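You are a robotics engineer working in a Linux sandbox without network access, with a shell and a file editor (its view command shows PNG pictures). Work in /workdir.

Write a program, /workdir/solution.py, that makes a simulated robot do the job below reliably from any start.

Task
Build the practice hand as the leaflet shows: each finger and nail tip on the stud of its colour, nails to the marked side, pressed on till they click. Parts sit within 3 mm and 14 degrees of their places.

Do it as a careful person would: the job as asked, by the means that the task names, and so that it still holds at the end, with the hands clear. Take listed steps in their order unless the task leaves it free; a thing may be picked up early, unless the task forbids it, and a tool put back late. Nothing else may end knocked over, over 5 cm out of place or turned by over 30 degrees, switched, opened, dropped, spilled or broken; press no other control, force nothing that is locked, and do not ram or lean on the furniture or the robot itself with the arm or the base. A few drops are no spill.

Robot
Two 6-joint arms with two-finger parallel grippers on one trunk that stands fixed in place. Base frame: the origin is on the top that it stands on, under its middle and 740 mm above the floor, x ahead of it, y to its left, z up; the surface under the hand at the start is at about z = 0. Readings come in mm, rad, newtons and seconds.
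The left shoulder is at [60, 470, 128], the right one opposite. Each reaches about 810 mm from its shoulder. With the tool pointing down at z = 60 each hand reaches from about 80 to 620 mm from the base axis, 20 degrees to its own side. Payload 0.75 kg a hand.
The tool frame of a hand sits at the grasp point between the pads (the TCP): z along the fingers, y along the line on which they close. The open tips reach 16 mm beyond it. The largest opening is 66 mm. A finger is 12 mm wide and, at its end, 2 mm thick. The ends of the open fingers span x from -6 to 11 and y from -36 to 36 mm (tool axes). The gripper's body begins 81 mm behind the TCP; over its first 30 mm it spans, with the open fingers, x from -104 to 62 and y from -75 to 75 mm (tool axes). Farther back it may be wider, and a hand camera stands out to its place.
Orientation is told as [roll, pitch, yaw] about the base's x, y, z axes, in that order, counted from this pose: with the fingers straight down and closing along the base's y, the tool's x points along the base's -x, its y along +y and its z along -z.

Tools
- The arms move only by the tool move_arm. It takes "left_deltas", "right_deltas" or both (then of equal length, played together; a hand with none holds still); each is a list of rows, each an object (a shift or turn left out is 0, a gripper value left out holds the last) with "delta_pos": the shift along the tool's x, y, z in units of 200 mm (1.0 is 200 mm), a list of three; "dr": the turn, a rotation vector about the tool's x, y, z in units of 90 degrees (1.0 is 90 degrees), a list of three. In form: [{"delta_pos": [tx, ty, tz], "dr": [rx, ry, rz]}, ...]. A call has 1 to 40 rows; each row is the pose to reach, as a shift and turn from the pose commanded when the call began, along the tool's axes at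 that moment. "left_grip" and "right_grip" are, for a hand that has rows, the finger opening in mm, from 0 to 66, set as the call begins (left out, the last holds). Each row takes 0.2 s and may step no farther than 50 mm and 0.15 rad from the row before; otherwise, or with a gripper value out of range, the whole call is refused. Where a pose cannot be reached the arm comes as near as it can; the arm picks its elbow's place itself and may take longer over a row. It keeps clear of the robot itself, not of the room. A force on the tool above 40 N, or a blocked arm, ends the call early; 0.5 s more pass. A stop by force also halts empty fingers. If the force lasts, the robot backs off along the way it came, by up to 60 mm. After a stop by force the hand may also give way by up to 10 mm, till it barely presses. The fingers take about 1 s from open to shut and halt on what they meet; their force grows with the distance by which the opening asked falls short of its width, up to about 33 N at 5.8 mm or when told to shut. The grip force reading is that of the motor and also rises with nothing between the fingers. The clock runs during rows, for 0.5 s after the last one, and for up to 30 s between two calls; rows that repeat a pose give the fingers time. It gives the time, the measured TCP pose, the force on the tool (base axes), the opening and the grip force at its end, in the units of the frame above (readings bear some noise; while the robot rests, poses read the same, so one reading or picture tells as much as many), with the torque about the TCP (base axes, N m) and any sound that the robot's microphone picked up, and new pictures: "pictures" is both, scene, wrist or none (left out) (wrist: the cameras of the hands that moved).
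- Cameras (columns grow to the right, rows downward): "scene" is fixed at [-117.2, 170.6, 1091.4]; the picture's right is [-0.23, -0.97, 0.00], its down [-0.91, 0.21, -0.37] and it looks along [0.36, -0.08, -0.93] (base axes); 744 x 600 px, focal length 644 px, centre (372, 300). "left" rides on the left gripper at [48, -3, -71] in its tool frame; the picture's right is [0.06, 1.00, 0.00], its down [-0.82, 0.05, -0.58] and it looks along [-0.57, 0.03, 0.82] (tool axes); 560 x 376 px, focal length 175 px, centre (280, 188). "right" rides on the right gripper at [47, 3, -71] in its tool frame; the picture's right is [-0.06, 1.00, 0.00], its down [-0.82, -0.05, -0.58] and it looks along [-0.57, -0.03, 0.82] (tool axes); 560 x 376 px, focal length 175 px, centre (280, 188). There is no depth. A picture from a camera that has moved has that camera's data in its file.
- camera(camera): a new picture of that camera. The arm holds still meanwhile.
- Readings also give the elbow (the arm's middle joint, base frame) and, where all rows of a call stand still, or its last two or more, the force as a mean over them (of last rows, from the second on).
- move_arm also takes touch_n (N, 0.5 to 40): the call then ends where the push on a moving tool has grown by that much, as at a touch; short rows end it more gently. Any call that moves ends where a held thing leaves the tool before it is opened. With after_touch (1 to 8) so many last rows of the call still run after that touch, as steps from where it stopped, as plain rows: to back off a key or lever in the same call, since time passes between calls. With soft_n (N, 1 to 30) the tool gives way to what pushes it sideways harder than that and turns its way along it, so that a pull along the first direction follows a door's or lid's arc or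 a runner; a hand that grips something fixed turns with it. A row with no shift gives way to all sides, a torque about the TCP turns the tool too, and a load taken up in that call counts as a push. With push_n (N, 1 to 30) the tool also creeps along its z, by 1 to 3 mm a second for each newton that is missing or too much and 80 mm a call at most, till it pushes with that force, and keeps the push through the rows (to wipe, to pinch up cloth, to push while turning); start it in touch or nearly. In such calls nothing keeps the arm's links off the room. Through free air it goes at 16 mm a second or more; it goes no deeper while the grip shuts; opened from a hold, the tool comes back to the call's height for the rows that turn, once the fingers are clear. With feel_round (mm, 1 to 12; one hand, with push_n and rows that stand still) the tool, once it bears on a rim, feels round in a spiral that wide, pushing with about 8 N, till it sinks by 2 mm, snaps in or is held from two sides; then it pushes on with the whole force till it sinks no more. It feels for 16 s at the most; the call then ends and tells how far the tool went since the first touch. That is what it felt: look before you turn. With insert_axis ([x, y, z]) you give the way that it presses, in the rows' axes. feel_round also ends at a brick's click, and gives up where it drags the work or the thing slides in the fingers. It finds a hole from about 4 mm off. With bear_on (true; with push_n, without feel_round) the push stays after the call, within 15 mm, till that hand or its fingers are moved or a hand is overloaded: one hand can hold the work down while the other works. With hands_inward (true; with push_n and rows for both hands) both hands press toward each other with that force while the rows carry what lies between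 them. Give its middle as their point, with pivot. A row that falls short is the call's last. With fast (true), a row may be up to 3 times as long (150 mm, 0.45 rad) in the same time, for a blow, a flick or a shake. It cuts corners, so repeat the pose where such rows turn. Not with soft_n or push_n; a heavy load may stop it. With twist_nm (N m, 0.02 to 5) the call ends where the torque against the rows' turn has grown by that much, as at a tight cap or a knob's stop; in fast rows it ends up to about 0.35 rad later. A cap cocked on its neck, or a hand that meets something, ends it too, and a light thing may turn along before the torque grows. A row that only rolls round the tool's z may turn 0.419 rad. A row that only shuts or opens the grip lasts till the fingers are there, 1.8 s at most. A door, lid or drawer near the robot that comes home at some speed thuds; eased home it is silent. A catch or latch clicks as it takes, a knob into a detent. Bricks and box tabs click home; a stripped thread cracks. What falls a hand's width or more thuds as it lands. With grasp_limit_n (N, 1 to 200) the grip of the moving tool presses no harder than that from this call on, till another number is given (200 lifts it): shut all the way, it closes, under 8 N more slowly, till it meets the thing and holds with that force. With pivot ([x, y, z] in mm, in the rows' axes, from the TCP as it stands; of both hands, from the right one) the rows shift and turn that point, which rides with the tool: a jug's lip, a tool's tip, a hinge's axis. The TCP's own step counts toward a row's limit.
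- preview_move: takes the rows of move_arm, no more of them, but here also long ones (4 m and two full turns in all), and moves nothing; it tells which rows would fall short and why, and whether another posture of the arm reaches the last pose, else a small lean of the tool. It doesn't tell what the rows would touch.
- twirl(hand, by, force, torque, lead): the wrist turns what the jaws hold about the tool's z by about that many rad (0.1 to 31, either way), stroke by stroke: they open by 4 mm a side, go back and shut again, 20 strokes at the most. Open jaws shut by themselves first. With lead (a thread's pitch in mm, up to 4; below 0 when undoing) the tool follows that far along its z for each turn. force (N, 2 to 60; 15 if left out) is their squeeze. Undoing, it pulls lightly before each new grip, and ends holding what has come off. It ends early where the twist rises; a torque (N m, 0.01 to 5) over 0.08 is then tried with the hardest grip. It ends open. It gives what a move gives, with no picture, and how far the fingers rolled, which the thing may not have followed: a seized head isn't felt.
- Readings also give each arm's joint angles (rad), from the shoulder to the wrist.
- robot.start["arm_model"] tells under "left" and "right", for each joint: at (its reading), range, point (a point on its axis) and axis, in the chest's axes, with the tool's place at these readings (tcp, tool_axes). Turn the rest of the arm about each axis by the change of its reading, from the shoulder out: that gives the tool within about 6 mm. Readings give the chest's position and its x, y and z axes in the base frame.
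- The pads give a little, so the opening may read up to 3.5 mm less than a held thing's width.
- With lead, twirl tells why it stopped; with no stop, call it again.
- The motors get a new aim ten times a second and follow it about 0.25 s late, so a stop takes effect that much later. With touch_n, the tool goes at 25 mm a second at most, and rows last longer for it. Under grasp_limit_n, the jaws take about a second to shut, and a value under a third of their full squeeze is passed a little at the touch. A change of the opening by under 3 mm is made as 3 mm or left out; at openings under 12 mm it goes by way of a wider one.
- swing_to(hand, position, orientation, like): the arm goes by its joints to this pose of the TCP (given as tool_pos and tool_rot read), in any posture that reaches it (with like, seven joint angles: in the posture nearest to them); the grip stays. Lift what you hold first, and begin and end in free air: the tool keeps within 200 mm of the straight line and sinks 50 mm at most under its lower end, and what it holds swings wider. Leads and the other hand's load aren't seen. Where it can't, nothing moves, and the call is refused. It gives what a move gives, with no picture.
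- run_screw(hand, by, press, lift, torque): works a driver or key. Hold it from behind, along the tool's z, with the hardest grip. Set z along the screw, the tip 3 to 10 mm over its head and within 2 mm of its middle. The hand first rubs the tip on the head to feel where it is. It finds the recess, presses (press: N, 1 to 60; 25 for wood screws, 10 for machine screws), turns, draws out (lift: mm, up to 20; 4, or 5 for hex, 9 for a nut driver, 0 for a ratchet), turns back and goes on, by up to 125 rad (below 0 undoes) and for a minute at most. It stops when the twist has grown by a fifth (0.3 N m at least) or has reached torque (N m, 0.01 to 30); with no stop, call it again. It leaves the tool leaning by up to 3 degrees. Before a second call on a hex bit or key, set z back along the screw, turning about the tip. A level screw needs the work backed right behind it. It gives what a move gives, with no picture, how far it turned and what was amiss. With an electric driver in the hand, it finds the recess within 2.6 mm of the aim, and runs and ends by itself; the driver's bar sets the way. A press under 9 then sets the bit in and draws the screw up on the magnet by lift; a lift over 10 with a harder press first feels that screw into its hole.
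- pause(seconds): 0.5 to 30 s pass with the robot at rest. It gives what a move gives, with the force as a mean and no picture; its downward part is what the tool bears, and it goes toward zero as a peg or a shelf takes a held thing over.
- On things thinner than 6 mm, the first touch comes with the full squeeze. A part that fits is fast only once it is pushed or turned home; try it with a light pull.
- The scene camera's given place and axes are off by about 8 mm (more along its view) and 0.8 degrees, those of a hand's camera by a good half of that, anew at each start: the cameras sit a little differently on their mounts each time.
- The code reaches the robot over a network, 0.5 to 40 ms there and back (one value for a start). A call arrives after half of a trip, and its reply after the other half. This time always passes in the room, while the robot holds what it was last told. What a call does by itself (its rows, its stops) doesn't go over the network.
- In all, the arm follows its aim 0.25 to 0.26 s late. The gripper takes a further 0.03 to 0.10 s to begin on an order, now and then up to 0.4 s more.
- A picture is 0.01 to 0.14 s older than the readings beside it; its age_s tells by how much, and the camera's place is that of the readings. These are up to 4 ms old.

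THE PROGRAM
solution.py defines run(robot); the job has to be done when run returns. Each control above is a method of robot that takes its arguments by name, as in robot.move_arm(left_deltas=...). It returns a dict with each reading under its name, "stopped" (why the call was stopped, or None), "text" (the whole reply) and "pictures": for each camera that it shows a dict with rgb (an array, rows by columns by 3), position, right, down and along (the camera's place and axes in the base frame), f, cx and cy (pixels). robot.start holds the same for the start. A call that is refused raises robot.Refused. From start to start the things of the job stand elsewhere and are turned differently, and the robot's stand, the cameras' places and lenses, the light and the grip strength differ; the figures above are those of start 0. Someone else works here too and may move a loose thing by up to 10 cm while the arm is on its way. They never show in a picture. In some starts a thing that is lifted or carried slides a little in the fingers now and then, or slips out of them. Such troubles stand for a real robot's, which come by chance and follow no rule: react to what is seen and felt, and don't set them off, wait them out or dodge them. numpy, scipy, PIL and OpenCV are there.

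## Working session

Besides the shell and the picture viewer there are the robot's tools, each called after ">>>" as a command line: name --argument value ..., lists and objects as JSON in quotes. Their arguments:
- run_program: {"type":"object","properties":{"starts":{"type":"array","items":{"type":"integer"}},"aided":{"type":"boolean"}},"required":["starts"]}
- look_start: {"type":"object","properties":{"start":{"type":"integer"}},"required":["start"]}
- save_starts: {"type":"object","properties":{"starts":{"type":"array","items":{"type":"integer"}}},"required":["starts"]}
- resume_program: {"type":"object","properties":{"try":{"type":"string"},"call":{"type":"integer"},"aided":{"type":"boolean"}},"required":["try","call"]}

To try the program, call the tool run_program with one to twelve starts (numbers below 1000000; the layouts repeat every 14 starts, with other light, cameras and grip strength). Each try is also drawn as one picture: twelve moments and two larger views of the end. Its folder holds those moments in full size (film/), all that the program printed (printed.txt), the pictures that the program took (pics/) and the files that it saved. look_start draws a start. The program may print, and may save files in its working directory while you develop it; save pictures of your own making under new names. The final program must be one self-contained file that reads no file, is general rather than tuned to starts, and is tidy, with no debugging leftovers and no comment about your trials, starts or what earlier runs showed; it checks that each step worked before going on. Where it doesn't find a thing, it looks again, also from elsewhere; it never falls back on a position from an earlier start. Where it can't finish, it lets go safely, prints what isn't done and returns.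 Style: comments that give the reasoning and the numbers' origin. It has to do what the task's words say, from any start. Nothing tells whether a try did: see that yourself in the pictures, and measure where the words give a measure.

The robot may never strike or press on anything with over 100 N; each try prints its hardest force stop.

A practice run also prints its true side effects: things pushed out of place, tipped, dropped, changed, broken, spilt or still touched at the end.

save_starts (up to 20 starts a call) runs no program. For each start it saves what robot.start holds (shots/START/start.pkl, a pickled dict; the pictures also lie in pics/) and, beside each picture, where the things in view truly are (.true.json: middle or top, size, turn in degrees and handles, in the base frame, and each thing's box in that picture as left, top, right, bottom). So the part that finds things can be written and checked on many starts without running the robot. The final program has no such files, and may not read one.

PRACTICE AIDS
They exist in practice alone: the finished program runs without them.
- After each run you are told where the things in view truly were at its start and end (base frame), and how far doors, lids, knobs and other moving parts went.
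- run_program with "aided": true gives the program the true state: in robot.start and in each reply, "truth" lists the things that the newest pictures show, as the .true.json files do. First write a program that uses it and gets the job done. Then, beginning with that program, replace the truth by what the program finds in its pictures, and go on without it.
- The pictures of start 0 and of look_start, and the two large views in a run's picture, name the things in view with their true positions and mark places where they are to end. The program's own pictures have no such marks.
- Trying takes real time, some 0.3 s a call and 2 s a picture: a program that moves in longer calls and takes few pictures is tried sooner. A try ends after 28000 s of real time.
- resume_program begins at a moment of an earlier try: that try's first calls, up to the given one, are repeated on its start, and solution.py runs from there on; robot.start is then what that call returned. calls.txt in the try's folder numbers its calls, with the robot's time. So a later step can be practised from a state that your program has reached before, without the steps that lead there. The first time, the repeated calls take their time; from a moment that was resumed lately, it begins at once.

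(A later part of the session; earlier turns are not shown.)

```bash
cd /workdir && sed -n '1,/^class Window/p' src/c_shapes.py; cat lint.py | head -30
```

```text
# --------------------------------------------------------------------------------------
# What the things look like, and fitting their shapes to pictures
# --------------------------------------------------------------------------------------

# Seen from NEUTRAL, each colour's chroma lies in a fan: its direction and half its width
# in degrees, and how far out it begins (wood is yellowish, the table greenish).
NEUTRAL = np.array([0.17, 0.0], np.float32)
COLOURS = {"red": (-3, 25, 0.24), "yellow": (270, 16, 0.38), "green": (215, 28, 0.2),
           "blue": (105, 26, 0.18), "purple": (57, 21, 0.18)}
PAINT, SKIN = (255, 255), (0, 255)  # the two layers of a drawing: coloured, and there at all


def ramp(value, low, high):
    return np.clip((value - low) / (high - low), 0, 1)


def mask(view, name):
    """How surely each pixel shows the named colour, or skin."""
    if name not in view.masks:
        if name == "skin":
            red, blue = np.moveaxis(view.chroma, -1, 0)
            sure = ramp(red, 0.08, 0.18) * ramp(blue + 0.2 * red, -0.11, -0.05)
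        else:
            hue, fan, onset = COLOURS[name]
            along, across = np.moveaxis((view.chroma - NEUTRAL) @ turn(hue * DEG * UP)[:2, :2], -1, 0)
            sure = ramp(along, onset, onset + 0.3) * ramp(np.tan(fan * DEG) * along - abs(across), -0.06, 0)
        view.masks[name] = (255 * sure * ramp(view.brightness, 18, 32)).astype(np.uint8)
    return view.masks[name]


# A gripper finger's cross-sections: tool z, from x, to x, and its inner and outer face
# counted from half the opening. Measured by showing one hand to the other's camera.
JAW = np.array([[16.2, -1.6, 8.6, 0, 2], [0, -7, 14, 1, 10.5], [-30, -26, 22, 3, 26.5],
                [-42, -30, 29, 4, 30], [-52, -22, 21, 4.5, 30], [-71, -21, 20, 5, 30]])


def clear_of_hand(view):
    """A mask of where the picture shows the world, not the hand's own fingers."""
    if "clear" not in view.masks:
        view.masks["clear"] = np.full(view.size[::-1], 255, np.uint8)
        for side in (1, -1):
            hide(view, place(view.tool, [[x, side * (view.opening / 2 + y), z]
                                         for z, *rest in JAW[:5] for x in rest[:2] for y in rest[2:]]))
    return view.masks["clear"]


def hide(view, corners):
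    """Leaves out of a view a thing with these corners, and what lies behind it."""
    ahead = corners[(corners - view.eye) @ view.camera[:3, 2] > 5]
    if len(ahead):
        hull = cv2.convexHull(view.project(ahead).astype(np.int32))
        cv2.fillConvexPoly(clear_of_hand(view), hull, 0)
        cv2.polylines(clear_of_hand(view), [hull], True, 0, 4)


class Shape:
    """Convex pieces, each (corners, layer values, anchor); the nearest anchor is drawn last."""

    def __init__(self, pieces, colours):
        self.pieces, self.colours = pieces, set(colours)
        self.corners = np.concatenate([corners for corners, _, _ in pieces])
        self.ends = np.cumsum([0] + [len(corners) for corners, _, _ in pieces])
        self.anchors = np.array([anchor for _, _, anchor in pieces], float)
        self.middle = (self.corners.min(0) + self.corners.max(0)) / 2
        self.reach = np.linalg.norm(self.corners - self.middle, axis=1).max()

    def moved(self, matrix):
        return Shape([(place(matrix, corners), values, place(matrix, anchor))
                      for corners, values, anchor in self.pieces], self.colours)

    def __add__(self, other):
        return Shape(self.pieces + other.pieces, self.colours | other.colours)


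def turned(profile, values, flat=np.inf):
    """A piece turned about z from (radius, height) pairs, cut off beyond y = flat."""
    angles = np.arange(20) * np.pi / 10
    corners = np.concatenate([np.c_[radius * np.cos(angles), np.minimum(radius * np.sin(angles), flat),
                                    np.full(20, height)] for radius, height in profile])
    return corners, values, corners[:, 2].mean() * UP


# All sizes were fitted to close pictures. Each thing's z runs up its axis from its foot,
# and its -y is the nail side. Finger and nail tip: (radius, length), in the leaflet's order.
FINGERS = {"red": (10, 40), "yellow": (8.5, 54), "green": (9, 63), "blue": (8.5, 58), "purple": (7.5, 44)}
NAILS = {"red": (9, 42), "yellow": (8, 38), "green": (8.5, 40), "blue": (8, 37), "purple": (7, 35)}
COLLARS = {"red": (-64.9, 0, 70), "yellow": (-34.5, 0, 104), "green": (-11.5, 0, 104),
           "blue": (11.5, 0, 104), "purple": (34.5, 0, 104)}
STUD_HEIGHT, BAND_HEIGHT, KNUCKLE = 10.0, 11.0, 0.565  # the knuckle as a share of the body


def stud(foot):
    """The D-shaped stud; its flat faces away from the nail side."""
    corners, values, anchor = turned([(3.4, foot), (3.4, foot + 8.5)], PAINT, 1.5)
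    return np.concatenate([corners, turned([(2.4, foot + STUD_HEIGHT)], PAINT, 0.5)[0]]), values, anchor


def finger_shape(colour):
    radius, length = FINGERS[colour]
    top = length - STUD_HEIGHT
    body = [(radius - 0.6, BAND_HEIGHT), (radius - 0.4, KNUCKLE * top), (radius - 1.2, top)]
    return Shape([turned([(radius - 0.6, 0), body[0]], PAINT), turned(body, SKIN), stud(top)], [colour])


def nail_shape(colour):
    """A domed tip, and a pointed shell on its nail side, drawn as four strips."""
    radius, length = NAILS[colour]
    rise = 1.1 * radius
    dome = [((radius - 1) * np.cos(a), length - 12.5 - rise + rise * np.sin(a)) for a in (0, 0.5, 0.9, 1.3)]
    pieces = [turned([(radius - 1, 0)] + dome, SKIN)]
    heights = np.r_[5.4, 11.4 + (length - 11.4) * np.array([0, 0.45, 0.78, 1])]
    widths, flare = np.array([31, 51, 49, 37, 5]) * DEG, 0.67 * (heights / length) ** 2
    for low in (-1, -0.5, 0, 0.5):
        corners = np.concatenate([
            np.c_[out * np.sin(share * widths), -out * np.cos(share * widths) - flare, heights]
            for share in (low, low + 0.5) for out in (radius - 0.45, radius + 0.25)])
        pieces.append((corners, PAINT, corners.mean(0) * [1, 1, 0] + pieces[0][2]))
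    return Shape(pieces, [colour])


def stand_shape():
    """The palm's top with its five coloured collars and studs."""
    rim = [(-47, 0), (-42, 7), (-42, -7), (0, 12), (0, -12), (42, 7), (42, -7), (47, 0)]
    shape = Shape([(np.array([(x, y, z) for x, y in rim for z in (85.0, 103)]), SKIN, 80 * UP)], [])
    for colour, collar in COLLARS.items():
        disc = turned([(FINGERS[colour][0] - 0.7, z) for z in (-0.3, 0)], PAINT)
        shape += Shape([disc, stud(0)], [colour]).moved(pose(collar))
    return shape


class Window:
import builtins,symtable
src=open('/workdir/solution.py').read()
top=symtable.symtable(src,'s','exec'); G={s.get_name() for s in top.get_symbols() if s.is_assigned() or s.is_imported() or s.is_namespace()}
def walk(t):
    for s in t.get_symbols():
        if s.is_global() and s.is_referenced() and s.get_name() not in G and not hasattr(builtins,s.get_name()): print('UNDEFINED',t.get_name(),s.get_name())
    for c in t.get_children(): walk(c)
walk(top)
```

```bash
cd /workdir && ls && wc -l src/*.py solution.py && awk 'length>120{print FILENAME": "FNR": "length}' src/*.py | head -20
```

```text
__pycache__
build.sh
cache_cal0.pkl
cache_cal006_1.pkl
cache_cal006_4.pkl
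cache_cal006_6.pkl
cache_cal006_7.pkl
cache_cal015_0.pkl
cache_cal015_1.pkl
cache_cal015_11.pkl
cache_cal015_12.pkl
cache_cal015_13.pkl
cache_cal015_2.pkl
cache_cal015_3.pkl
cache_cal015_5.pkl
cache_cal015_8.pkl
cache_cal015_9.pkl
cache_cal1.pkl
cache_cal2.pkl
cache_cal3.pkl
cache_cal4.pkl
cache_cal5.pkl
cache_cal6.pkl
cache_cal7.pkl
cache_e2.pkl
cache_parts0.pkl
cache_parts1.pkl
cache_parts11.pkl
cache_parts12.pkl
cache_parts13.pkl
cache_parts2.pkl
cache_parts3.pkl
cache_parts5.pkl
cache_parts8.pkl
cache_parts9.pkl
cache_sc015_0.pkl
cache_sc015_1.pkl
cache_sc015_11.pkl
cache_sc015_12.pkl
cache_sc015_13.pkl
cache_sc015_2.pkl
cache_sc015_3.pkl
cache_sc015_5.pkl
cache_sc015_8.pkl
cache_sc015_9.pkl
cal0.py
cal1.pkl
cal1.py
cal2.py
cal3.py
cal_s0.py
calx.txt
dbg.py
dev.py
e1.py
e2.py
e3.py
e4.py
e5.py
ed.py
exp
fr.npy
fr2.npz
fr5.npy
kin.py
layouts.pkl
lint.py
mkcache.py
mklay.py
mkres.py
mont.py
pics
plot.py
runs
sh.sh
shots
show.py
solution.py
src
src_ctx6
src_ctx7
src_ctx8
src_ctx9
start0
t_apex.py
t_b.py
t_c2.py
t_c25.py
t_c3.py
t_c46.py
t_cal.py
t_calls.py
t_col.py
t_cr.py
t_crease.py
t_drift.py
t_e1.py
t_e2.py
t_e3.py
t_e4.py
t_e5.py
t_e6.py
t_e7.py
t_f2.py
t_fake.py
t_far.py
t_fh.py
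t_fh2.py
t_find.py
t_fr.py
t_fr2.py
t_fr3.py
t_fr4.py
t_fr5.py
t_fr6.py
t_geo.py
t_geo2.py
t_gf.py
t_h.py
t_h2.py
t_h3.py
t_h4.py
t_h5.py
t_i.py
t_insp.py
t_j.py
t_map.py
t_miss.py
t_miss2.py
t_moved.py
t_n49.py
t_peck.py
t_plan.py
t_pr2.py
t_pr3.py
t_pr4.py
t_pr5.py
t_press.py
t_prev.py
t_reach.py
t_rel.py
t_s25.py
t_sc.py
t_sc2.py
t_seat.py
t_show.py
t_spin.py
t_st.py
t_st2.py
t_sum.py
t_trk.py
t_v49.py
t_w.py
t_way.py
t_why.py
t_y.py
v
x_peck.py
x_rel.py
xlib.py
zoom.py
   139 src/a_geometry.py
   275 src/b_view.py
   234 src/c_shapes.py
   355 src/d_finding.py
   184 src/e_room.py
   254 src/f_arm.py
   188 src/g_looking.py
   226 src/h_planning.py
   376 src/i_building.py
  2185 solution.py
  4416 total
src/d_finding.py: 218: 122
src/f_arm.py: 177: 121
src/h_planning.py: 128: 128
src/h_planning.py: 188: 124
src/i_building.py: 168: 121
src/i_building.py: 256: 124
```

```bash
cd /workdir && cat build.sh && cat src/a_geometry.py && cat src/e_room.py
```

```text
#!/bin/bash
# build.sh dev [extra.py] | final
cd /workdir
if [ "$1" = final ]; then cat src/*.py | grep -v '#dbg' | sed 's/  #final$//' | python3 -c "import sys;print(sys.stdin.read().rstrip())" > solution.py
else cat src/*.py dbg.py $2 | grep -v '#final$' > solution.py; fi
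python3 -m py_compile solution.py && wc -l solution.py
python3 lint.py
"""Builds the practice hand: five fingers onto the stand, then a nail tip onto each finger.

Units are mm, rad and N; a pose is a 4x4 matrix in the base frame.
"""
import collections
import copy
import itertools

import cv2
import numpy as np
from scipy.optimize import least_squares
from scipy.spatial.transform import Rotation

# --------------------------------------------------------------------------------------
# Poses and the arm's kinematics
# --------------------------------------------------------------------------------------

X, Y, UP = np.eye(3)
DEG = np.pi / 180
SIDE = {"left": 1, "right": -1}
POINTING_DOWN = np.diag([-1.0, 1.0, -1.0])  # the tool's axes at orientation [0, 0, 0]

# Link lengths as robot.start["arm_model"] gives them. Here the joints
# of both arms are counted the same way round, and the elbow from its right angle.
SHOULDER = {hand: np.array([60.0, 470.0 * side, 128.0]) for hand, side in SIDE.items()}
UPPER_ARM, FOREARM, HAND_LENGTH = np.array([60.0, 0.0, 300.0]), 300.0, 200.0


def unit(v):
    return v / max(np.linalg.norm(v), 1e-9)


def wrap(angle):
    return (angle + np.pi) % (2 * np.pi) - np.pi


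def heading(angle):
    return np.array([np.cos(angle), np.sin(angle), 0.0])


def bearing(v):
    return np.arctan2(v[1], v[0])


def turn(vector):
    """Rotation matrix of a rotation vector."""
    return cv2.Rodrigues(np.asarray(vector, float))[0]


def turn_vector(matrix):
    return Rotation.from_matrix(matrix[:3, :3]).as_rotvec()


def pose(position=(0, 0, 0), rotation=np.eye(3)):
    matrix = np.eye(4)
    matrix[:3, :3], matrix[:3, 3] = rotation, position
    return matrix


def inverse(matrix):
    return pose(-matrix[:3, :3].T @ matrix[:3, 3], matrix[:3, :3].T)


def place(matrix, points):
    """Points given in the frame of a pose (or of a stack of poses), in the outer frame."""
    points = np.asarray(points, float)
    origin = matrix[..., :3, 3]
    return points @ np.swapaxes(matrix[..., :3, :3], -1, -2) + (
        origin[..., None, :] if points.ndim > 1 else origin)


def shifted(matrix, shift):
    moved = np.array(matrix)
    moved[..., :3, 3] += shift
    return moved


def flat_pose(x, y, yaw, z=0.0):
    return pose((x, y, z), turn(yaw * UP))


def blend(start, end, share):
    """The pose that lies a share of the way along the straight line between two poses."""
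    spin = turn_vector(end[:3, :3] @ start[:3, :3].T)
    return pose(start[:3, 3] + share * (end - start)[:3, 3], turn(share * spin) @ start[:3, :3])


def about_axis(axis, angles, offset):
    i, j = (axis + 1) % 3, (axis + 2) % 3
    frames = np.zeros(np.shape(angles) + (4, 4))
    frames[..., axis, axis] = frames[..., 3, 3] = 1
    frames[..., i, i] = frames[..., j, j] = np.cos(angles)
    frames[..., j, i], frames[..., i, j] = np.sin(angles), -np.sin(angles)
    frames[..., :3, 3] = offset
    return frames


FLANGE_TO_TOOL = pose((HAND_LENGTH, 0, 0), [[0, 0, 1], [0, 1, 0], [-1, 0, 0]])


def link_frames(hand, joints):
    """Frames of the upper arm, the forearm, the wrist and the tool, for (..., 6) joints."""
    q = np.moveaxis(np.asarray(joints, float), -1, 0)
    upper = about_axis(2, q[0], SHOULDER[hand]) @ about_axis(1, q[1], 0)
    fore = upper @ about_axis(1, q[2], UPPER_ARM) @ about_axis(0, q[3], 0)
    wrist = fore @ about_axis(1, q[4], FOREARM * X)
    return upper, fore, wrist, wrist @ about_axis(0, q[5], 0) @ FLANGE_TO_TOOL


def solve_joints(hand, tool):
    """Joints (elbow up, wrist bent down) for (..., 4, 4) tool poses; NaN out of reach."""
    wrist = tool[..., :3, 3] - HAND_LENGTH * tool[..., :3, 2] - SHOULDER[hand]
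    swing = np.arctan2(wrist[..., 1], wrist[..., 0])
    out, high = np.hypot(wrist[..., 0], wrist[..., 1]), wrist[..., 2]
    span, upper = np.hypot(out, high), np.linalg.norm(UPPER_ARM)
    cosine = (upper ** 2 + span ** 2 - FOREARM ** 2) / (2 * upper * span)
    rise = np.arctan2(high, out) + np.arccos(np.where(abs(cosine) <= 1, cosine, np.nan))
    shoulder = np.arctan2(UPPER_ARM[2], UPPER_ARM[0]) - rise
    pitch = -np.arctan2(high - upper * np.sin(rise), out - upper * np.cos(rise))
    fore = about_axis(2, swing, 0) @ about_axis(1, pitch, 0)
    rest = np.swapaxes(fore, -1, -2) @ tool @ inverse(FLANGE_TO_TOOL)
    return np.stack([swing, shoulder, pitch - shoulder,
                     np.arctan2(rest[..., 1, 0], -rest[..., 2, 0]),
                     np.arccos(np.clip(rest[..., 0, 0], -1, 1)),
                     np.arctan2(rest[..., 0, 1], rest[..., 0, 2])], -1)


def read_tool(reply, hand):
    """The tool's pose as the motors tell it."""
    spin = Rotation.from_euler("xyz", reply[hand + "_tool_rot"]).as_matrix()
    return pose(reply[hand + "_tool_pos"], spin @ POINTING_DOWN)


def read_camera(picture):
    """A hand camera's pose (x right, y down, z along the view) as the motors tell it."""
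    axes = np.stack([picture["right"], picture["down"], picture["along"]], 1)
    return pose(picture["position"], Rotation.from_matrix(axes).as_matrix())


# --------------------------------------------------------------------------------------
# Keeping clear of things
# --------------------------------------------------------------------------------------

PINCH = np.array([3.5, 0.0, 13.0])  # in the tool's frame: mid-pad, 3 mm short of the tips


def box_surface(low, high, pitch=13.0):
    """Points on the faces of a box."""
    axes = [np.linspace(a, b, int(np.ceil((b - a) / pitch)) + 1) for a, b in zip(low, high)]
    points = np.stack(np.meshgrid(*axes), -1).reshape(-1, 3)
    return points[((points == low) | (points == high)).any(1)]


# The gripper's rail, its small camera and its large camera, in the tool's frame.
BODY_POINTS = np.concatenate([box_surface((-20, -75, -95), (20, 75, -71)),
                              box_surface((43, -11, -105), (62, 11, -71)),
                              box_surface((-112, -22, -137), (-60, 22, -95))])
# Balls (x, y, z, radius) that cover the gripper's housing, the forearm and the upper arm.
HOUSING_BALLS = np.array([(0, 0, z, 42) for z in (-125, -150, -175, -200)], float)
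FOREARM_BALLS = np.array([(x, 0, 0, 38) for x in range(60, 300, 40)], float)
UPPER_ARM_BALLS = np.array([(x, y, z, 15) for y in (-27, 27)
                            for x, z in ((0, 150), (0, 200), (0, 250), (0, 305), (60, 305))], float)


def hand_balls():
    """Balls that cover the shut gripper, and the way that each goes as it opens (-1, 0, 1)."""
    points = [np.c_[BODY_POINTS, np.zeros(len(BODY_POINTS))]]
    for z in (16.2, 12, 8, 4, 0, -6, -12, -18, -24, -30, -36, -42, -52, -62):
        low, high, inner, outer = (np.interp(-z, -JAW[:, 0], column) for column in JAW.T[1:])
        ring = box_surface((low, inner, z), (high, outer, z), 8.0)
        ring = ring[np.isin(ring[:, 0], (low, high)) | np.isin(ring[:, 1], (inner, outer))]
        points += [np.c_[ring * [1, side, 1], np.full(len(ring), side)] for side in (1, -1)]
    points, sides = np.split(np.concatenate(points), [3], axis=1)
    # Far from the tips the gripper's place is less sure: by 4 % of the way.
    slack = 0.04 * np.maximum(np.linalg.norm(points - PINCH, axis=1) - 45, 0)
    return np.concatenate([np.c_[points, slack], HOUSING_BALLS]), np.r_[sides[:, 0], [0] * len(HOUSING_BALLS)]


HAND_BALLS, HAND_SIDES = hand_balls()


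def part_balls(part):
    """Balls along a part's axis that cover it."""
    heights = np.linspace(part.radius - 1, part.length - part.radius + 2, 7)
    return np.c_[0 * heights, 0 * heights, heights, np.full(7, part.radius)]


class Solid:
    """A box, or with one half width a round rod along z, and the gap to be kept from it."""

    def __init__(self, frame, half_widths, heights, gap):
        self.frame = frame @ pose(np.mean(heights) * UP)
        self.half, self.gap = np.r_[half_widths, np.ptp(heights) / 2], gap
        self.reach = abs(self.frame[:3, :3]) @ (self.half if len(self.half) == 3 else self.half[[0, 0, 1]])

    def distance(self, points):
        local = abs((points - self.frame[:3, 3]) @ self.frame[:3, :3])
        if len(self.half) == 2:
            local = np.stack([np.hypot(local[..., 0], local[..., 1]), local[..., 2]], -1)
        beyond = local - self.half
        return np.linalg.norm(np.maximum(beyond, 0), axis=-1) + np.minimum(beyond.max(-1), 0)

    def crowding(self, points, radii):
        """For (n, m, 3) balls, n numbers: 0 where the gap is kept, and 1 at a touch."""
        return np.maximum(1 - (self.distance(points) - radii).min(1) / self.gap, 0) ** 2


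# The wall to the robot's right and its sill, which the upper arm nears as it leans back.
WALLS = [Solid(pose(-693 * Y), (2000, 100), (0, 1000), 12),
         Solid(pose((-160, -650, 0)), (200, 100), (260, 320), 8)]
MAST_RADIUS, PLATE_RADIUS = 48.0, 106.0  # of the mast's foot, and of the plate under each arm


def fixed_solids():
    """The table, the walls and the robot's own fixed parts."""
    solids = [Solid(pose(), (2000, 2000), (-100, 0), 1.5), *WALLS,
              Solid(pose(), (MAST_RADIUS,), (0, 105), 15),
              Solid(pose(100 * UP, turn(-16.5 * DEG * Y)), (24,), (0, 500), 15)]
    for shoulder in SHOULDER.values():
        foot = pose(shoulder * [1, 1, 0])
        solids += [Solid(foot, (PLATE_RADIUS,), (0, 25), 6), Solid(foot, (60,), (0, 165), 12)]
    return solids


# The robot itself keeps the hand, as its motors read it, out of this drum (from preview_move).
BASE_DRUMS = {hand: Solid(pose(shoulder * [1, 1, 0]), (108,), (0, 86), 10) for hand, shoulder in SHOULDER.items()}


def part_solids(part, matrix, gap):
    top = part.length - (0 if part.is_nail else STUD_HEIGHT)
    return [Solid(matrix, (part.radius - 0.5,), (0, top), gap),
            Solid(matrix, (3.4,), (0, part.length), gap / 2)][:1 if part.is_nail else 2]


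class Room:
    """All that an arm could run into, as now known, but for the part or the board (told by
    its side) that it is to handle."""

    def __init__(self, scene, but=None):
        self.solids = fixed_solids()
        if scene.stand is None:
            # Before the first look: anything on the table, and the leaflet at its nearest.
            self.solids += [Solid(pose(200 * X), (300, 400), (0, 140), 20),
                            Solid(pose(360 * X, turn(27 * DEG * Y)), (75, 350), (-50, 290), 20)]
            return
        sheet = scene.leaflet @ pose(rotation=turn(np.arctan(LEAFLET_SLOPE) * Y)) @ pose(70 * X)
        self.solids += [Solid(sheet, (75, LEAFLET_HALF + 5), (-60, 300), 15),
                        Solid(scene.stand, (STAND_RADIUS,), (0, STAND_FOOT), 5),
                        Solid(scene.stand @ pose(-14 * X), (62, 22), (0, 69), 5),
                        Solid(scene.stand, (47, 13), (69, 104), 4)]
        self.solids += [Solid(board, BOARD_HALF, (0, BOARD_TOP), 3.5)
                        for side, board in scene.boards.items() if side != but]
        if scene.parts_unknown:
            self.solids.append(Solid(pose(200 * X), (300, 400), (0, 80), 8))
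        for part in scene.parts:
            seat = scene.stand @ part.seat
            if part.mounted:
                self.solids += part_solids(part, seat, 3)
            elif not part.is_nail and part is not but:
                self.solids.append(Solid(seat, (3.4,), (0, STUD_HEIGHT), 4))
            if part.pose is not None and part is not but:
                self.solids += part_solids(part, part.pose, 6)

    def crowding(self, points, radii):
        total, radii = np.zeros(len(points)), np.broadcast_to(radii, points.shape[1])
        low, high = points.min(0) - radii[:, None], points.max(0) + radii[:, None]
        for solid in self.solids:
            middle, reach = solid.frame[:3, 3], solid.reach + solid.gap
            near = ((middle + reach > low) & (middle - reach < high)).all(1)
            if near.any():
                total += solid.crowding(points[:, near], radii[near])
        return total

    def free_space(self, points):
        """The distance from points to the nearest thing other than the table."""
        return np.min([solid.distance(points) for solid in self.solids[1:]], 0)

    def arm_crowding(self, calibration, joints, opening, load=np.zeros((0, 4)), berth=0.0):
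        """The crowding of an arm at (n, 6) joints; load is further balls in the tool's frame."""
        _, fore, _, tool = calibration.frames(joints)
        upper, _, _, as_read = link_frames(calibration.hand, joints)  # the wall was measured so
        hand = HAND_BALLS[:, :3] + np.multiply.outer(opening / 2 * np.ones(len(joints)), HAND_SIDES)[..., None] * Y
        links = np.concatenate([place(fore, FOREARM_BALLS[:, :3]), place(upper, UPPER_ARM_BALLS[:, :3])], 1)
        link_radii = np.r_[FOREARM_BALLS[:, 3], UPPER_ARM_BALLS[:, 3]]
        points = np.concatenate([place(tool, hand), place(tool, load[:, :3]), links], 1)
        radii = np.r_[HAND_BALLS[:, 3] + berth, load[:, 3] + berth, link_radii]
        # The gripper's body against its own forearm and upper arm.
        gaps = np.linalg.norm(place(tool, BODY_POINTS[::3])[:, :, None] - links[:, None], axis=-1) - link_radii
        own = np.maximum(1 - gaps.min((1, 2)) / 15, 0) ** 2
        return self.crowding(points, radii) + own + BASE_DRUMS[calibration.hand].crowding(place(as_read, hand), 0)


# The joints' working ranges: short of their ends, of a stretched elbow and of a straight
# wrist, where the arm might turn its forearm over.
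WORKING_LOW = np.array([-2.9, -1.5, -1.0, -2.3, 0.3, -2.95])
WORKING_HIGH = np.array([2.9, 1.15, 1.45, 2.3, 2.12, 2.95])


def strain(joints):
    """A cost for nearing the working ranges' ends; infinite beyond them."""
    room = np.minimum(joints - WORKING_LOW, WORKING_HIGH - joints)
    cost = (np.maximum(1 - room / 0.3, 0) ** 2).sum(-1)
    return np.where((room > 0).all(-1), cost, np.inf)


def cheapest(costs, crowding):
    """The index with the least sum of cost and weighted crowding (or None), and that sum.

    Crowding is slow to reckon, so it is asked for in batches, from the lowest cost up.
    """
    order = np.argsort(costs)[:np.isfinite(costs).sum()]
    best, least = None, np.inf
    for start in range(0, len(order), 40):
        batch = order[start:start + 40]
        if costs[batch[0]] >= least:
            break
        crowded = crowding(batch)
        totals = np.where(crowded < 1, costs[batch] + 8 * crowded, np.inf)
        if totals.min() < least:
            best, least = batch[totals.argmin()], totals.min()
    return best, least
```

```bash
cd /workdir && cat src/f_arm.py
```

```text
# --------------------------------------------------------------------------------------
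# Moving an arm
# --------------------------------------------------------------------------------------

class Setback(Exception):
    """A step did not work; the text says what was seen or felt."""


def rows_between(start, end, length, angle):
    """How many rows of at most that length and angle lead from one pose to another."""
    step = inverse(start) @ end
    return int(max(np.linalg.norm(step[:3, 3]) / length, np.linalg.norm(turn_vector(step)) / angle)) + 1


def withdrawn(tools, distance):
    """The tools drawn back by the steepest way that keeps a part midway between the jaws."""
    closing = tools[..., :3, 1]
    up = UP - closing * closing[..., 2:]
    return shifted(tools, distance * up / np.linalg.norm(up, axis=-1, keepdims=True))


class Arm:
    """One arm. It steers by its joints, since that is where its sag and friction arise."""

    STIFFNESS = np.array([43, 265, 227, 78, 37, 10.4])  # N m / rad, as the force readings bear out

    def __init__(self, robot, hand):
        self.robot, self.hand, self.reply = robot, hand, robot.start
        mount = inverse(read_tool(robot.start, hand)) @ read_camera(robot.start["pictures"][hand])
        self.calibration = Calibration(hand, mount)
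        # Rows count from the commanded pose, which is never reported; it is kept track of
        # here, and is only a guess at first and after a stop.
        self.aim, self.aim_known = read_tool(robot.start, hand), False
        self.target, self.way, self.bias = self.joints, np.zeros(6), np.zeros(6)
        self.clicked, self.misaim = False, np.zeros(3)  # how far off the studs were from where they were seen
        self.chance = np.random.default_rng(0)
        self.held, self.load = None, np.zeros((0, 4))  # a held part's pose and balls, in the tool's frame

    @property
    def joints(self):
        return solve_joints(self.hand, read_tool(self.reply, self.hand))

    @property
    def tool(self):
        return self.calibration.tool(self.joints)

    @property
    def opening(self):
        return self.reply[self.hand + "_grip_width"]

    @property
    def holding(self):
        return self.held is not None and self.opening > 3  # even a stud is 6 mm thick

    def height_over(self, seat):
        return (self.tool @ self.held - seat)[2, 3]

    def yaw_over(self, seat):
        return bearing((inverse(seat) @ self.tool @ self.held)[:3, 0])

    def lead(self, joints, way=0):
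        """By how much the aim must lead the joints to bear the arm's weight, and to overcome
        the friction of those that are to turn one way (1) or the other (-1). The numbers were
        fitted to where the arm comes to rest; the shoulder's grow with the wrist's distance."""
        out = np.linalg.norm((link_frames(self.hand, joints)[2][:3, 3] - SHOULDER[self.hand])[:2])
        weight, friction = np.array([[0, 4 - 0.054 * out, -8, 0, 0, 0], [5, 0.031 * out - 2, 8, 2.7, 1.8, 6]])
        return (weight + friction * way) * 1e-3

    def slopes(self, joints, point):
        """How a point of the tool shifts (mm) and the tool turns, per rad of each joint."""
        tool, nudged = link_frames(self.hand, joints)[3], link_frames(self.hand, joints + 1e-4 * np.eye(6))[3]
        spins = Rotation.from_matrix(nudged[:, :3, :3] @ tool[:3, :3].T).as_rotvec()
        return np.c_[place(nudged, point) - place(tool, point), spins].T / 1e-4

    def note(self, reply):
        self.reply = reply
        self.clicked |= any(sound in str(reply.get("heard")) for sound in ("snap", "click"))

    def send(self, aims, grip=None, **options):
        """One call of move_arm through these commanded poses."""
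        steps = []
        for start, end in zip([self.aim, *aims], aims):
            count = rows_between(start, end, 45, 0.14)
            steps += [inverse(self.aim) @ blend(start, end, (i + 1) / count) for i in range(count)]
        options[self.hand + "_deltas"] = [
            {"delta_pos": (step[:3, 3] / 200).tolist(), "dr": (turn_vector(step) / (np.pi / 2)).tolist()}
            for step in steps]
        if grip is not None:
            options[self.hand + "_grip"] = float(np.clip(grip, 0, 66))
        try:
            self.note(self.robot.move_arm(**options))
        except self.robot.Refused as refusal:
            raise Setback(f"the {self.hand} arm refused: {refusal}") from refusal
        self.aim = aims[-1]
        stopped = self.reply["stopped"] or ("fell short" if "out of reach" in self.reply["text"] else None)
        note_call(self, options)  #dbg
        if stopped:
            self.aim, self.aim_known = read_tool(self.reply, self.hand), False
            if "left the tool" in stopped:
                self.forget_load()
            raise Setback(f"the {self.hand} arm {stopped}")

    def take_aim(self):
        """Makes the commanded pose known again, by a swing to where the hand is."""
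        if not self.aim_known:
            aim = link_frames(self.hand, self.joints + self.lead(self.joints))[3]
            angles = Rotation.from_matrix(aim[:3, :3] @ POINTING_DOWN).as_euler("xyz")
            try:
                self.note(self.robot.swing_to(hand=self.hand, position=aim[:3, 3].tolist(),
                                              orientation=angles.tolist(),
                                              like=list(self.reply[self.hand + "_joint angles"])))
                self.aim, self.aim_known = aim, True
                note_call(self, {self.hand + '_deltas': []})  #dbg
            except self.robot.Refused as refusal:
                print(f"The {self.hand} arm goes on from its measured pose: {refusal}")

    def follow(self, path, **options):
        """Takes the joints through a path, one row a point, with sag and friction made up for.
        A joint that is to stay gets no lead, so that its friction holds it against the jitter."""
        aims, before, self.way = [], self.joints, np.zeros(6)
        for self.target in path:
            moving = abs(self.target - before) > 0.0012
            self.way = np.where(moving, np.sign(self.target - before), self.way)
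            before = np.where(moving, self.target, before)
            self.bias *= 0.8  # the motors jitter by 4 mrad, of which this share outlasts a row
            aims.append(link_frames(self.hand, self.target + self.lead(self.target, self.way) + self.bias)[3])
        # Rows are told from the call's first pose, so one call must turn less than half round.
        for start in range(0, len(aims), 20):
            self.send(aims[start:start + 20], **options)

    def line(self, goal, step=15.0, **options):
        """Moves the tool straight to a pose, by rows of at most that length."""
        start = self.tool
        count = rows_between(start, goal, step, 0.08)
        path = self.calibration.joints(np.array([blend(start, goal, (i + 1) / count) for i in range(count)]))
        if not np.isfinite(path).all() or abs(np.diff([self.joints, *path], axis=0)).max() > 0.6:
            raise Setback(f"the {self.hand} arm cannot reach")
        self.follow(path, **options)

    def back_off(self, distance):
        """Draws the jaws back and up by that much, or as far as the walls leave room for."""
        for share in (1, 0.6, 0.3):
            tool = withdrawn(self.tool, share * distance)
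            upper = place(link_frames(self.hand, self.calibration.joints(tool))[0], UPPER_ARM_BALLS[:, :3])
            if all((wall.distance(upper) > UPPER_ARM_BALLS[:, 3]).all() for wall in WALLS):
                return self.line(tool)

    def settle(self, goal, point=PINCH, tolerance=0.9):
        """Corrects what friction and jitter have left, till a point of the tool is that near its place."""
        wanted = self.calibration.joints(goal)
        for _ in range(5):
            miss, error = place(goal, point) - place(self.tool, point), wanted - self.joints
            if np.linalg.norm(miss * [1, 1, 0.7]) < tolerance and abs(error).max() < 0.025:
                break
            # The bias is bounded, lest the hand lean ever harder on something in its way.
            self.bias = np.clip(self.bias + abs(self.way) * (self.target - self.joints), -0.012, 0.012)
            # The arm's three large joints move in jerks; what little they miss, the wrist makes up.
            slopes = self.slopes(self.joints, point) * [[1], [1], [1], [60], [60], [60]]
            free = abs(error) * np.linalg.norm(slopes[:3], axis=0) > 1.3 * tolerance
            free[3:], step = True, np.zeros(6)
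            step[free] = np.linalg.lstsq(slopes[:, free], slopes @ error, rcond=0.02)[0]
            self.follow([self.joints + step])

    def bear_down(self, force, stir=0.0, twist=0.0):
        """Pushes straight down at the held part's foot, from where the hand is. Each joint is
        led by its share of the load; a plain step down would push sideways too, and tip the
        stand. Meanwhile the wrist can stir the foot round by so many mm, and twist about it."""
        joints = self.joints
        slopes = self.slopes(joints, self.held[:3, 3])
        way = -np.sign(force * slopes[2]) * (abs(slopes[2]) > 100)
        end = joints + self.lead(joints, way) - force * 1e-3 * slopes[2] / self.STIFFNESS
        rising = np.minimum(np.arange(1, 8 if stir else 6) / 4, 1)
        path = end + np.outer(1 - rising, solve_joints(self.hand, self.aim) - end)
        angles = np.arange(len(path)) * np.pi / 3
        radii = stir * (angles < angles[-1])
        path[:, 3:] += np.linalg.lstsq(slopes[[0, 1, 5], 3:],
                                       [radii * np.cos(angles), radii * np.sin(angles), twist * rising], rcond=1e-4)[0].T
        path[:, 5] = path[:, 5].clip(-3.08, 3.08)  # the roll ends at half a turn
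        self.send(link_frames(self.hand, path)[3])

    def grip(self, opening, squeeze=200):
        self.send([self.aim], grip=opening, grasp_limit_n=squeeze)

    def hold(self, part, held):
        balls = part_balls(part)
        self.held, self.load = held, np.c_[place(held, balls[:, :3]), balls[:, 3]]

    def forget_load(self):
        self.held, self.load = None, self.load[:0]

    def release(self, opening):
        self.forget_load()
        self.grip(opening)

    def look(self, opening=None):
        self.send([self.aim], opening, pictures="wrist")
        return View(self.calibration, self.reply)

    def between(self, start, end):
        """Joints from one posture to the next, in steps that a row allows (50 mm, 0.15 rad)."""
        shares = np.linspace(0, 1, 21)[:, None]
        tools = link_frames(self.hand, start + shares * (end - start))[3]
        shift = np.linalg.norm(np.diff(tools[:, :3, 3], axis=0), axis=1).max()
        spin = (Rotation.from_matrix(tools[1:, :3, :3]) * Rotation.from_matrix(tools[:-1, :3, :3]).inv())
        count = int(20 * max(shift / 30, spin.magnitude().max() / 0.11)) + 1
        return start + np.linspace(0, 1, count + 1)[1:, None] * (end - start)

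    def travel(self, goal, room, grip=None):
        """Goes to a tool pose by the joints, first rising and last sinking as far as is needed."""
        self.take_aim()
        if grip is not None and grip < self.opening - 3:
            self.grip(grip)  # the robot judges a call's rows by the opening that it begins with
        ends = [self.joints, self.calibration.joints(goal)]

        def crowding(path, berth):
            # The jaws open within the first second, which is five rows.
            openings = np.interp(range(len(path)), (0, 5), (self.opening, self.opening if grip is None else grip))
            return room.arm_crowding(self.calibration, path, openings, self.load, berth)

        def raised(joints, height):
            """Higher up, or drawn in as well where the arm is too short for that."""
            tool = self.calibration.tool(joints)
            inward = unit((SHOULDER[self.hand] - tool[:3, 3]) * [1, 1, 0])
            trials = self.calibration.joints(np.array([shifted(tool, height * (UP + share * inward))
                                                       for share in (0, 0.3, 0.6, -0.3, -0.6)]))
            return trials[np.isfinite(strain(trials)) & (abs(trials - joints).max(1) < 1.2)][:1]

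        def best_path(routes):
            # Each corner is repeated, because the arm follows late and would cut it.
            paths = [np.concatenate([[*self.between(a, b), b] for a, b in zip([ends[0]] + route, route)])
                     for route in routes]
            best, least = None, np.inf
            for path in sorted(paths, key=len):
                if len(path) < least and (cost := len(path) + 15 * crowding(path, 12).sum()) < least:
                    crowded = crowding(np.array([ends[0], *path]), 0)
                    if crowded.max() <= max(1.0, crowded[0] + 0.2):
                        best, least = path, cost
            return best

        firsts, lasts = ([[]] + [list(raised(joints, height)) for height in (50, 110, 170)] for joints in ends)
        # Some routes pass a posture well clear of the wall and the arm's own base.
        middle = np.r_[np.mean(ends, 0)[0], -0.1, -0.1, 0, 1.6, np.mean(ends, 0)[5]]
        best = best_path([first + last + ends[1:] for first in firsts for last in lasts]
                         + [first + [middle] + last + ends[1:] for first, last in zip(firsts, lasts)])
        if best is None:
            detours = self.chance.normal((middle + np.mean(ends, 0)) / 2, 0.4, (150, 6))
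            best = best_path([firsts[i % 3] + [detour] + lasts[i // 3 % 3] + ends[1:]
                              for i, detour in enumerate(detours[np.isfinite(strain(detours))])])
            say('detour', best is not None)  #dbg
        if best is None:
            raise Setback(f"the {self.hand} arm finds no clear way")
        self.follow(best, grip=grip)
```

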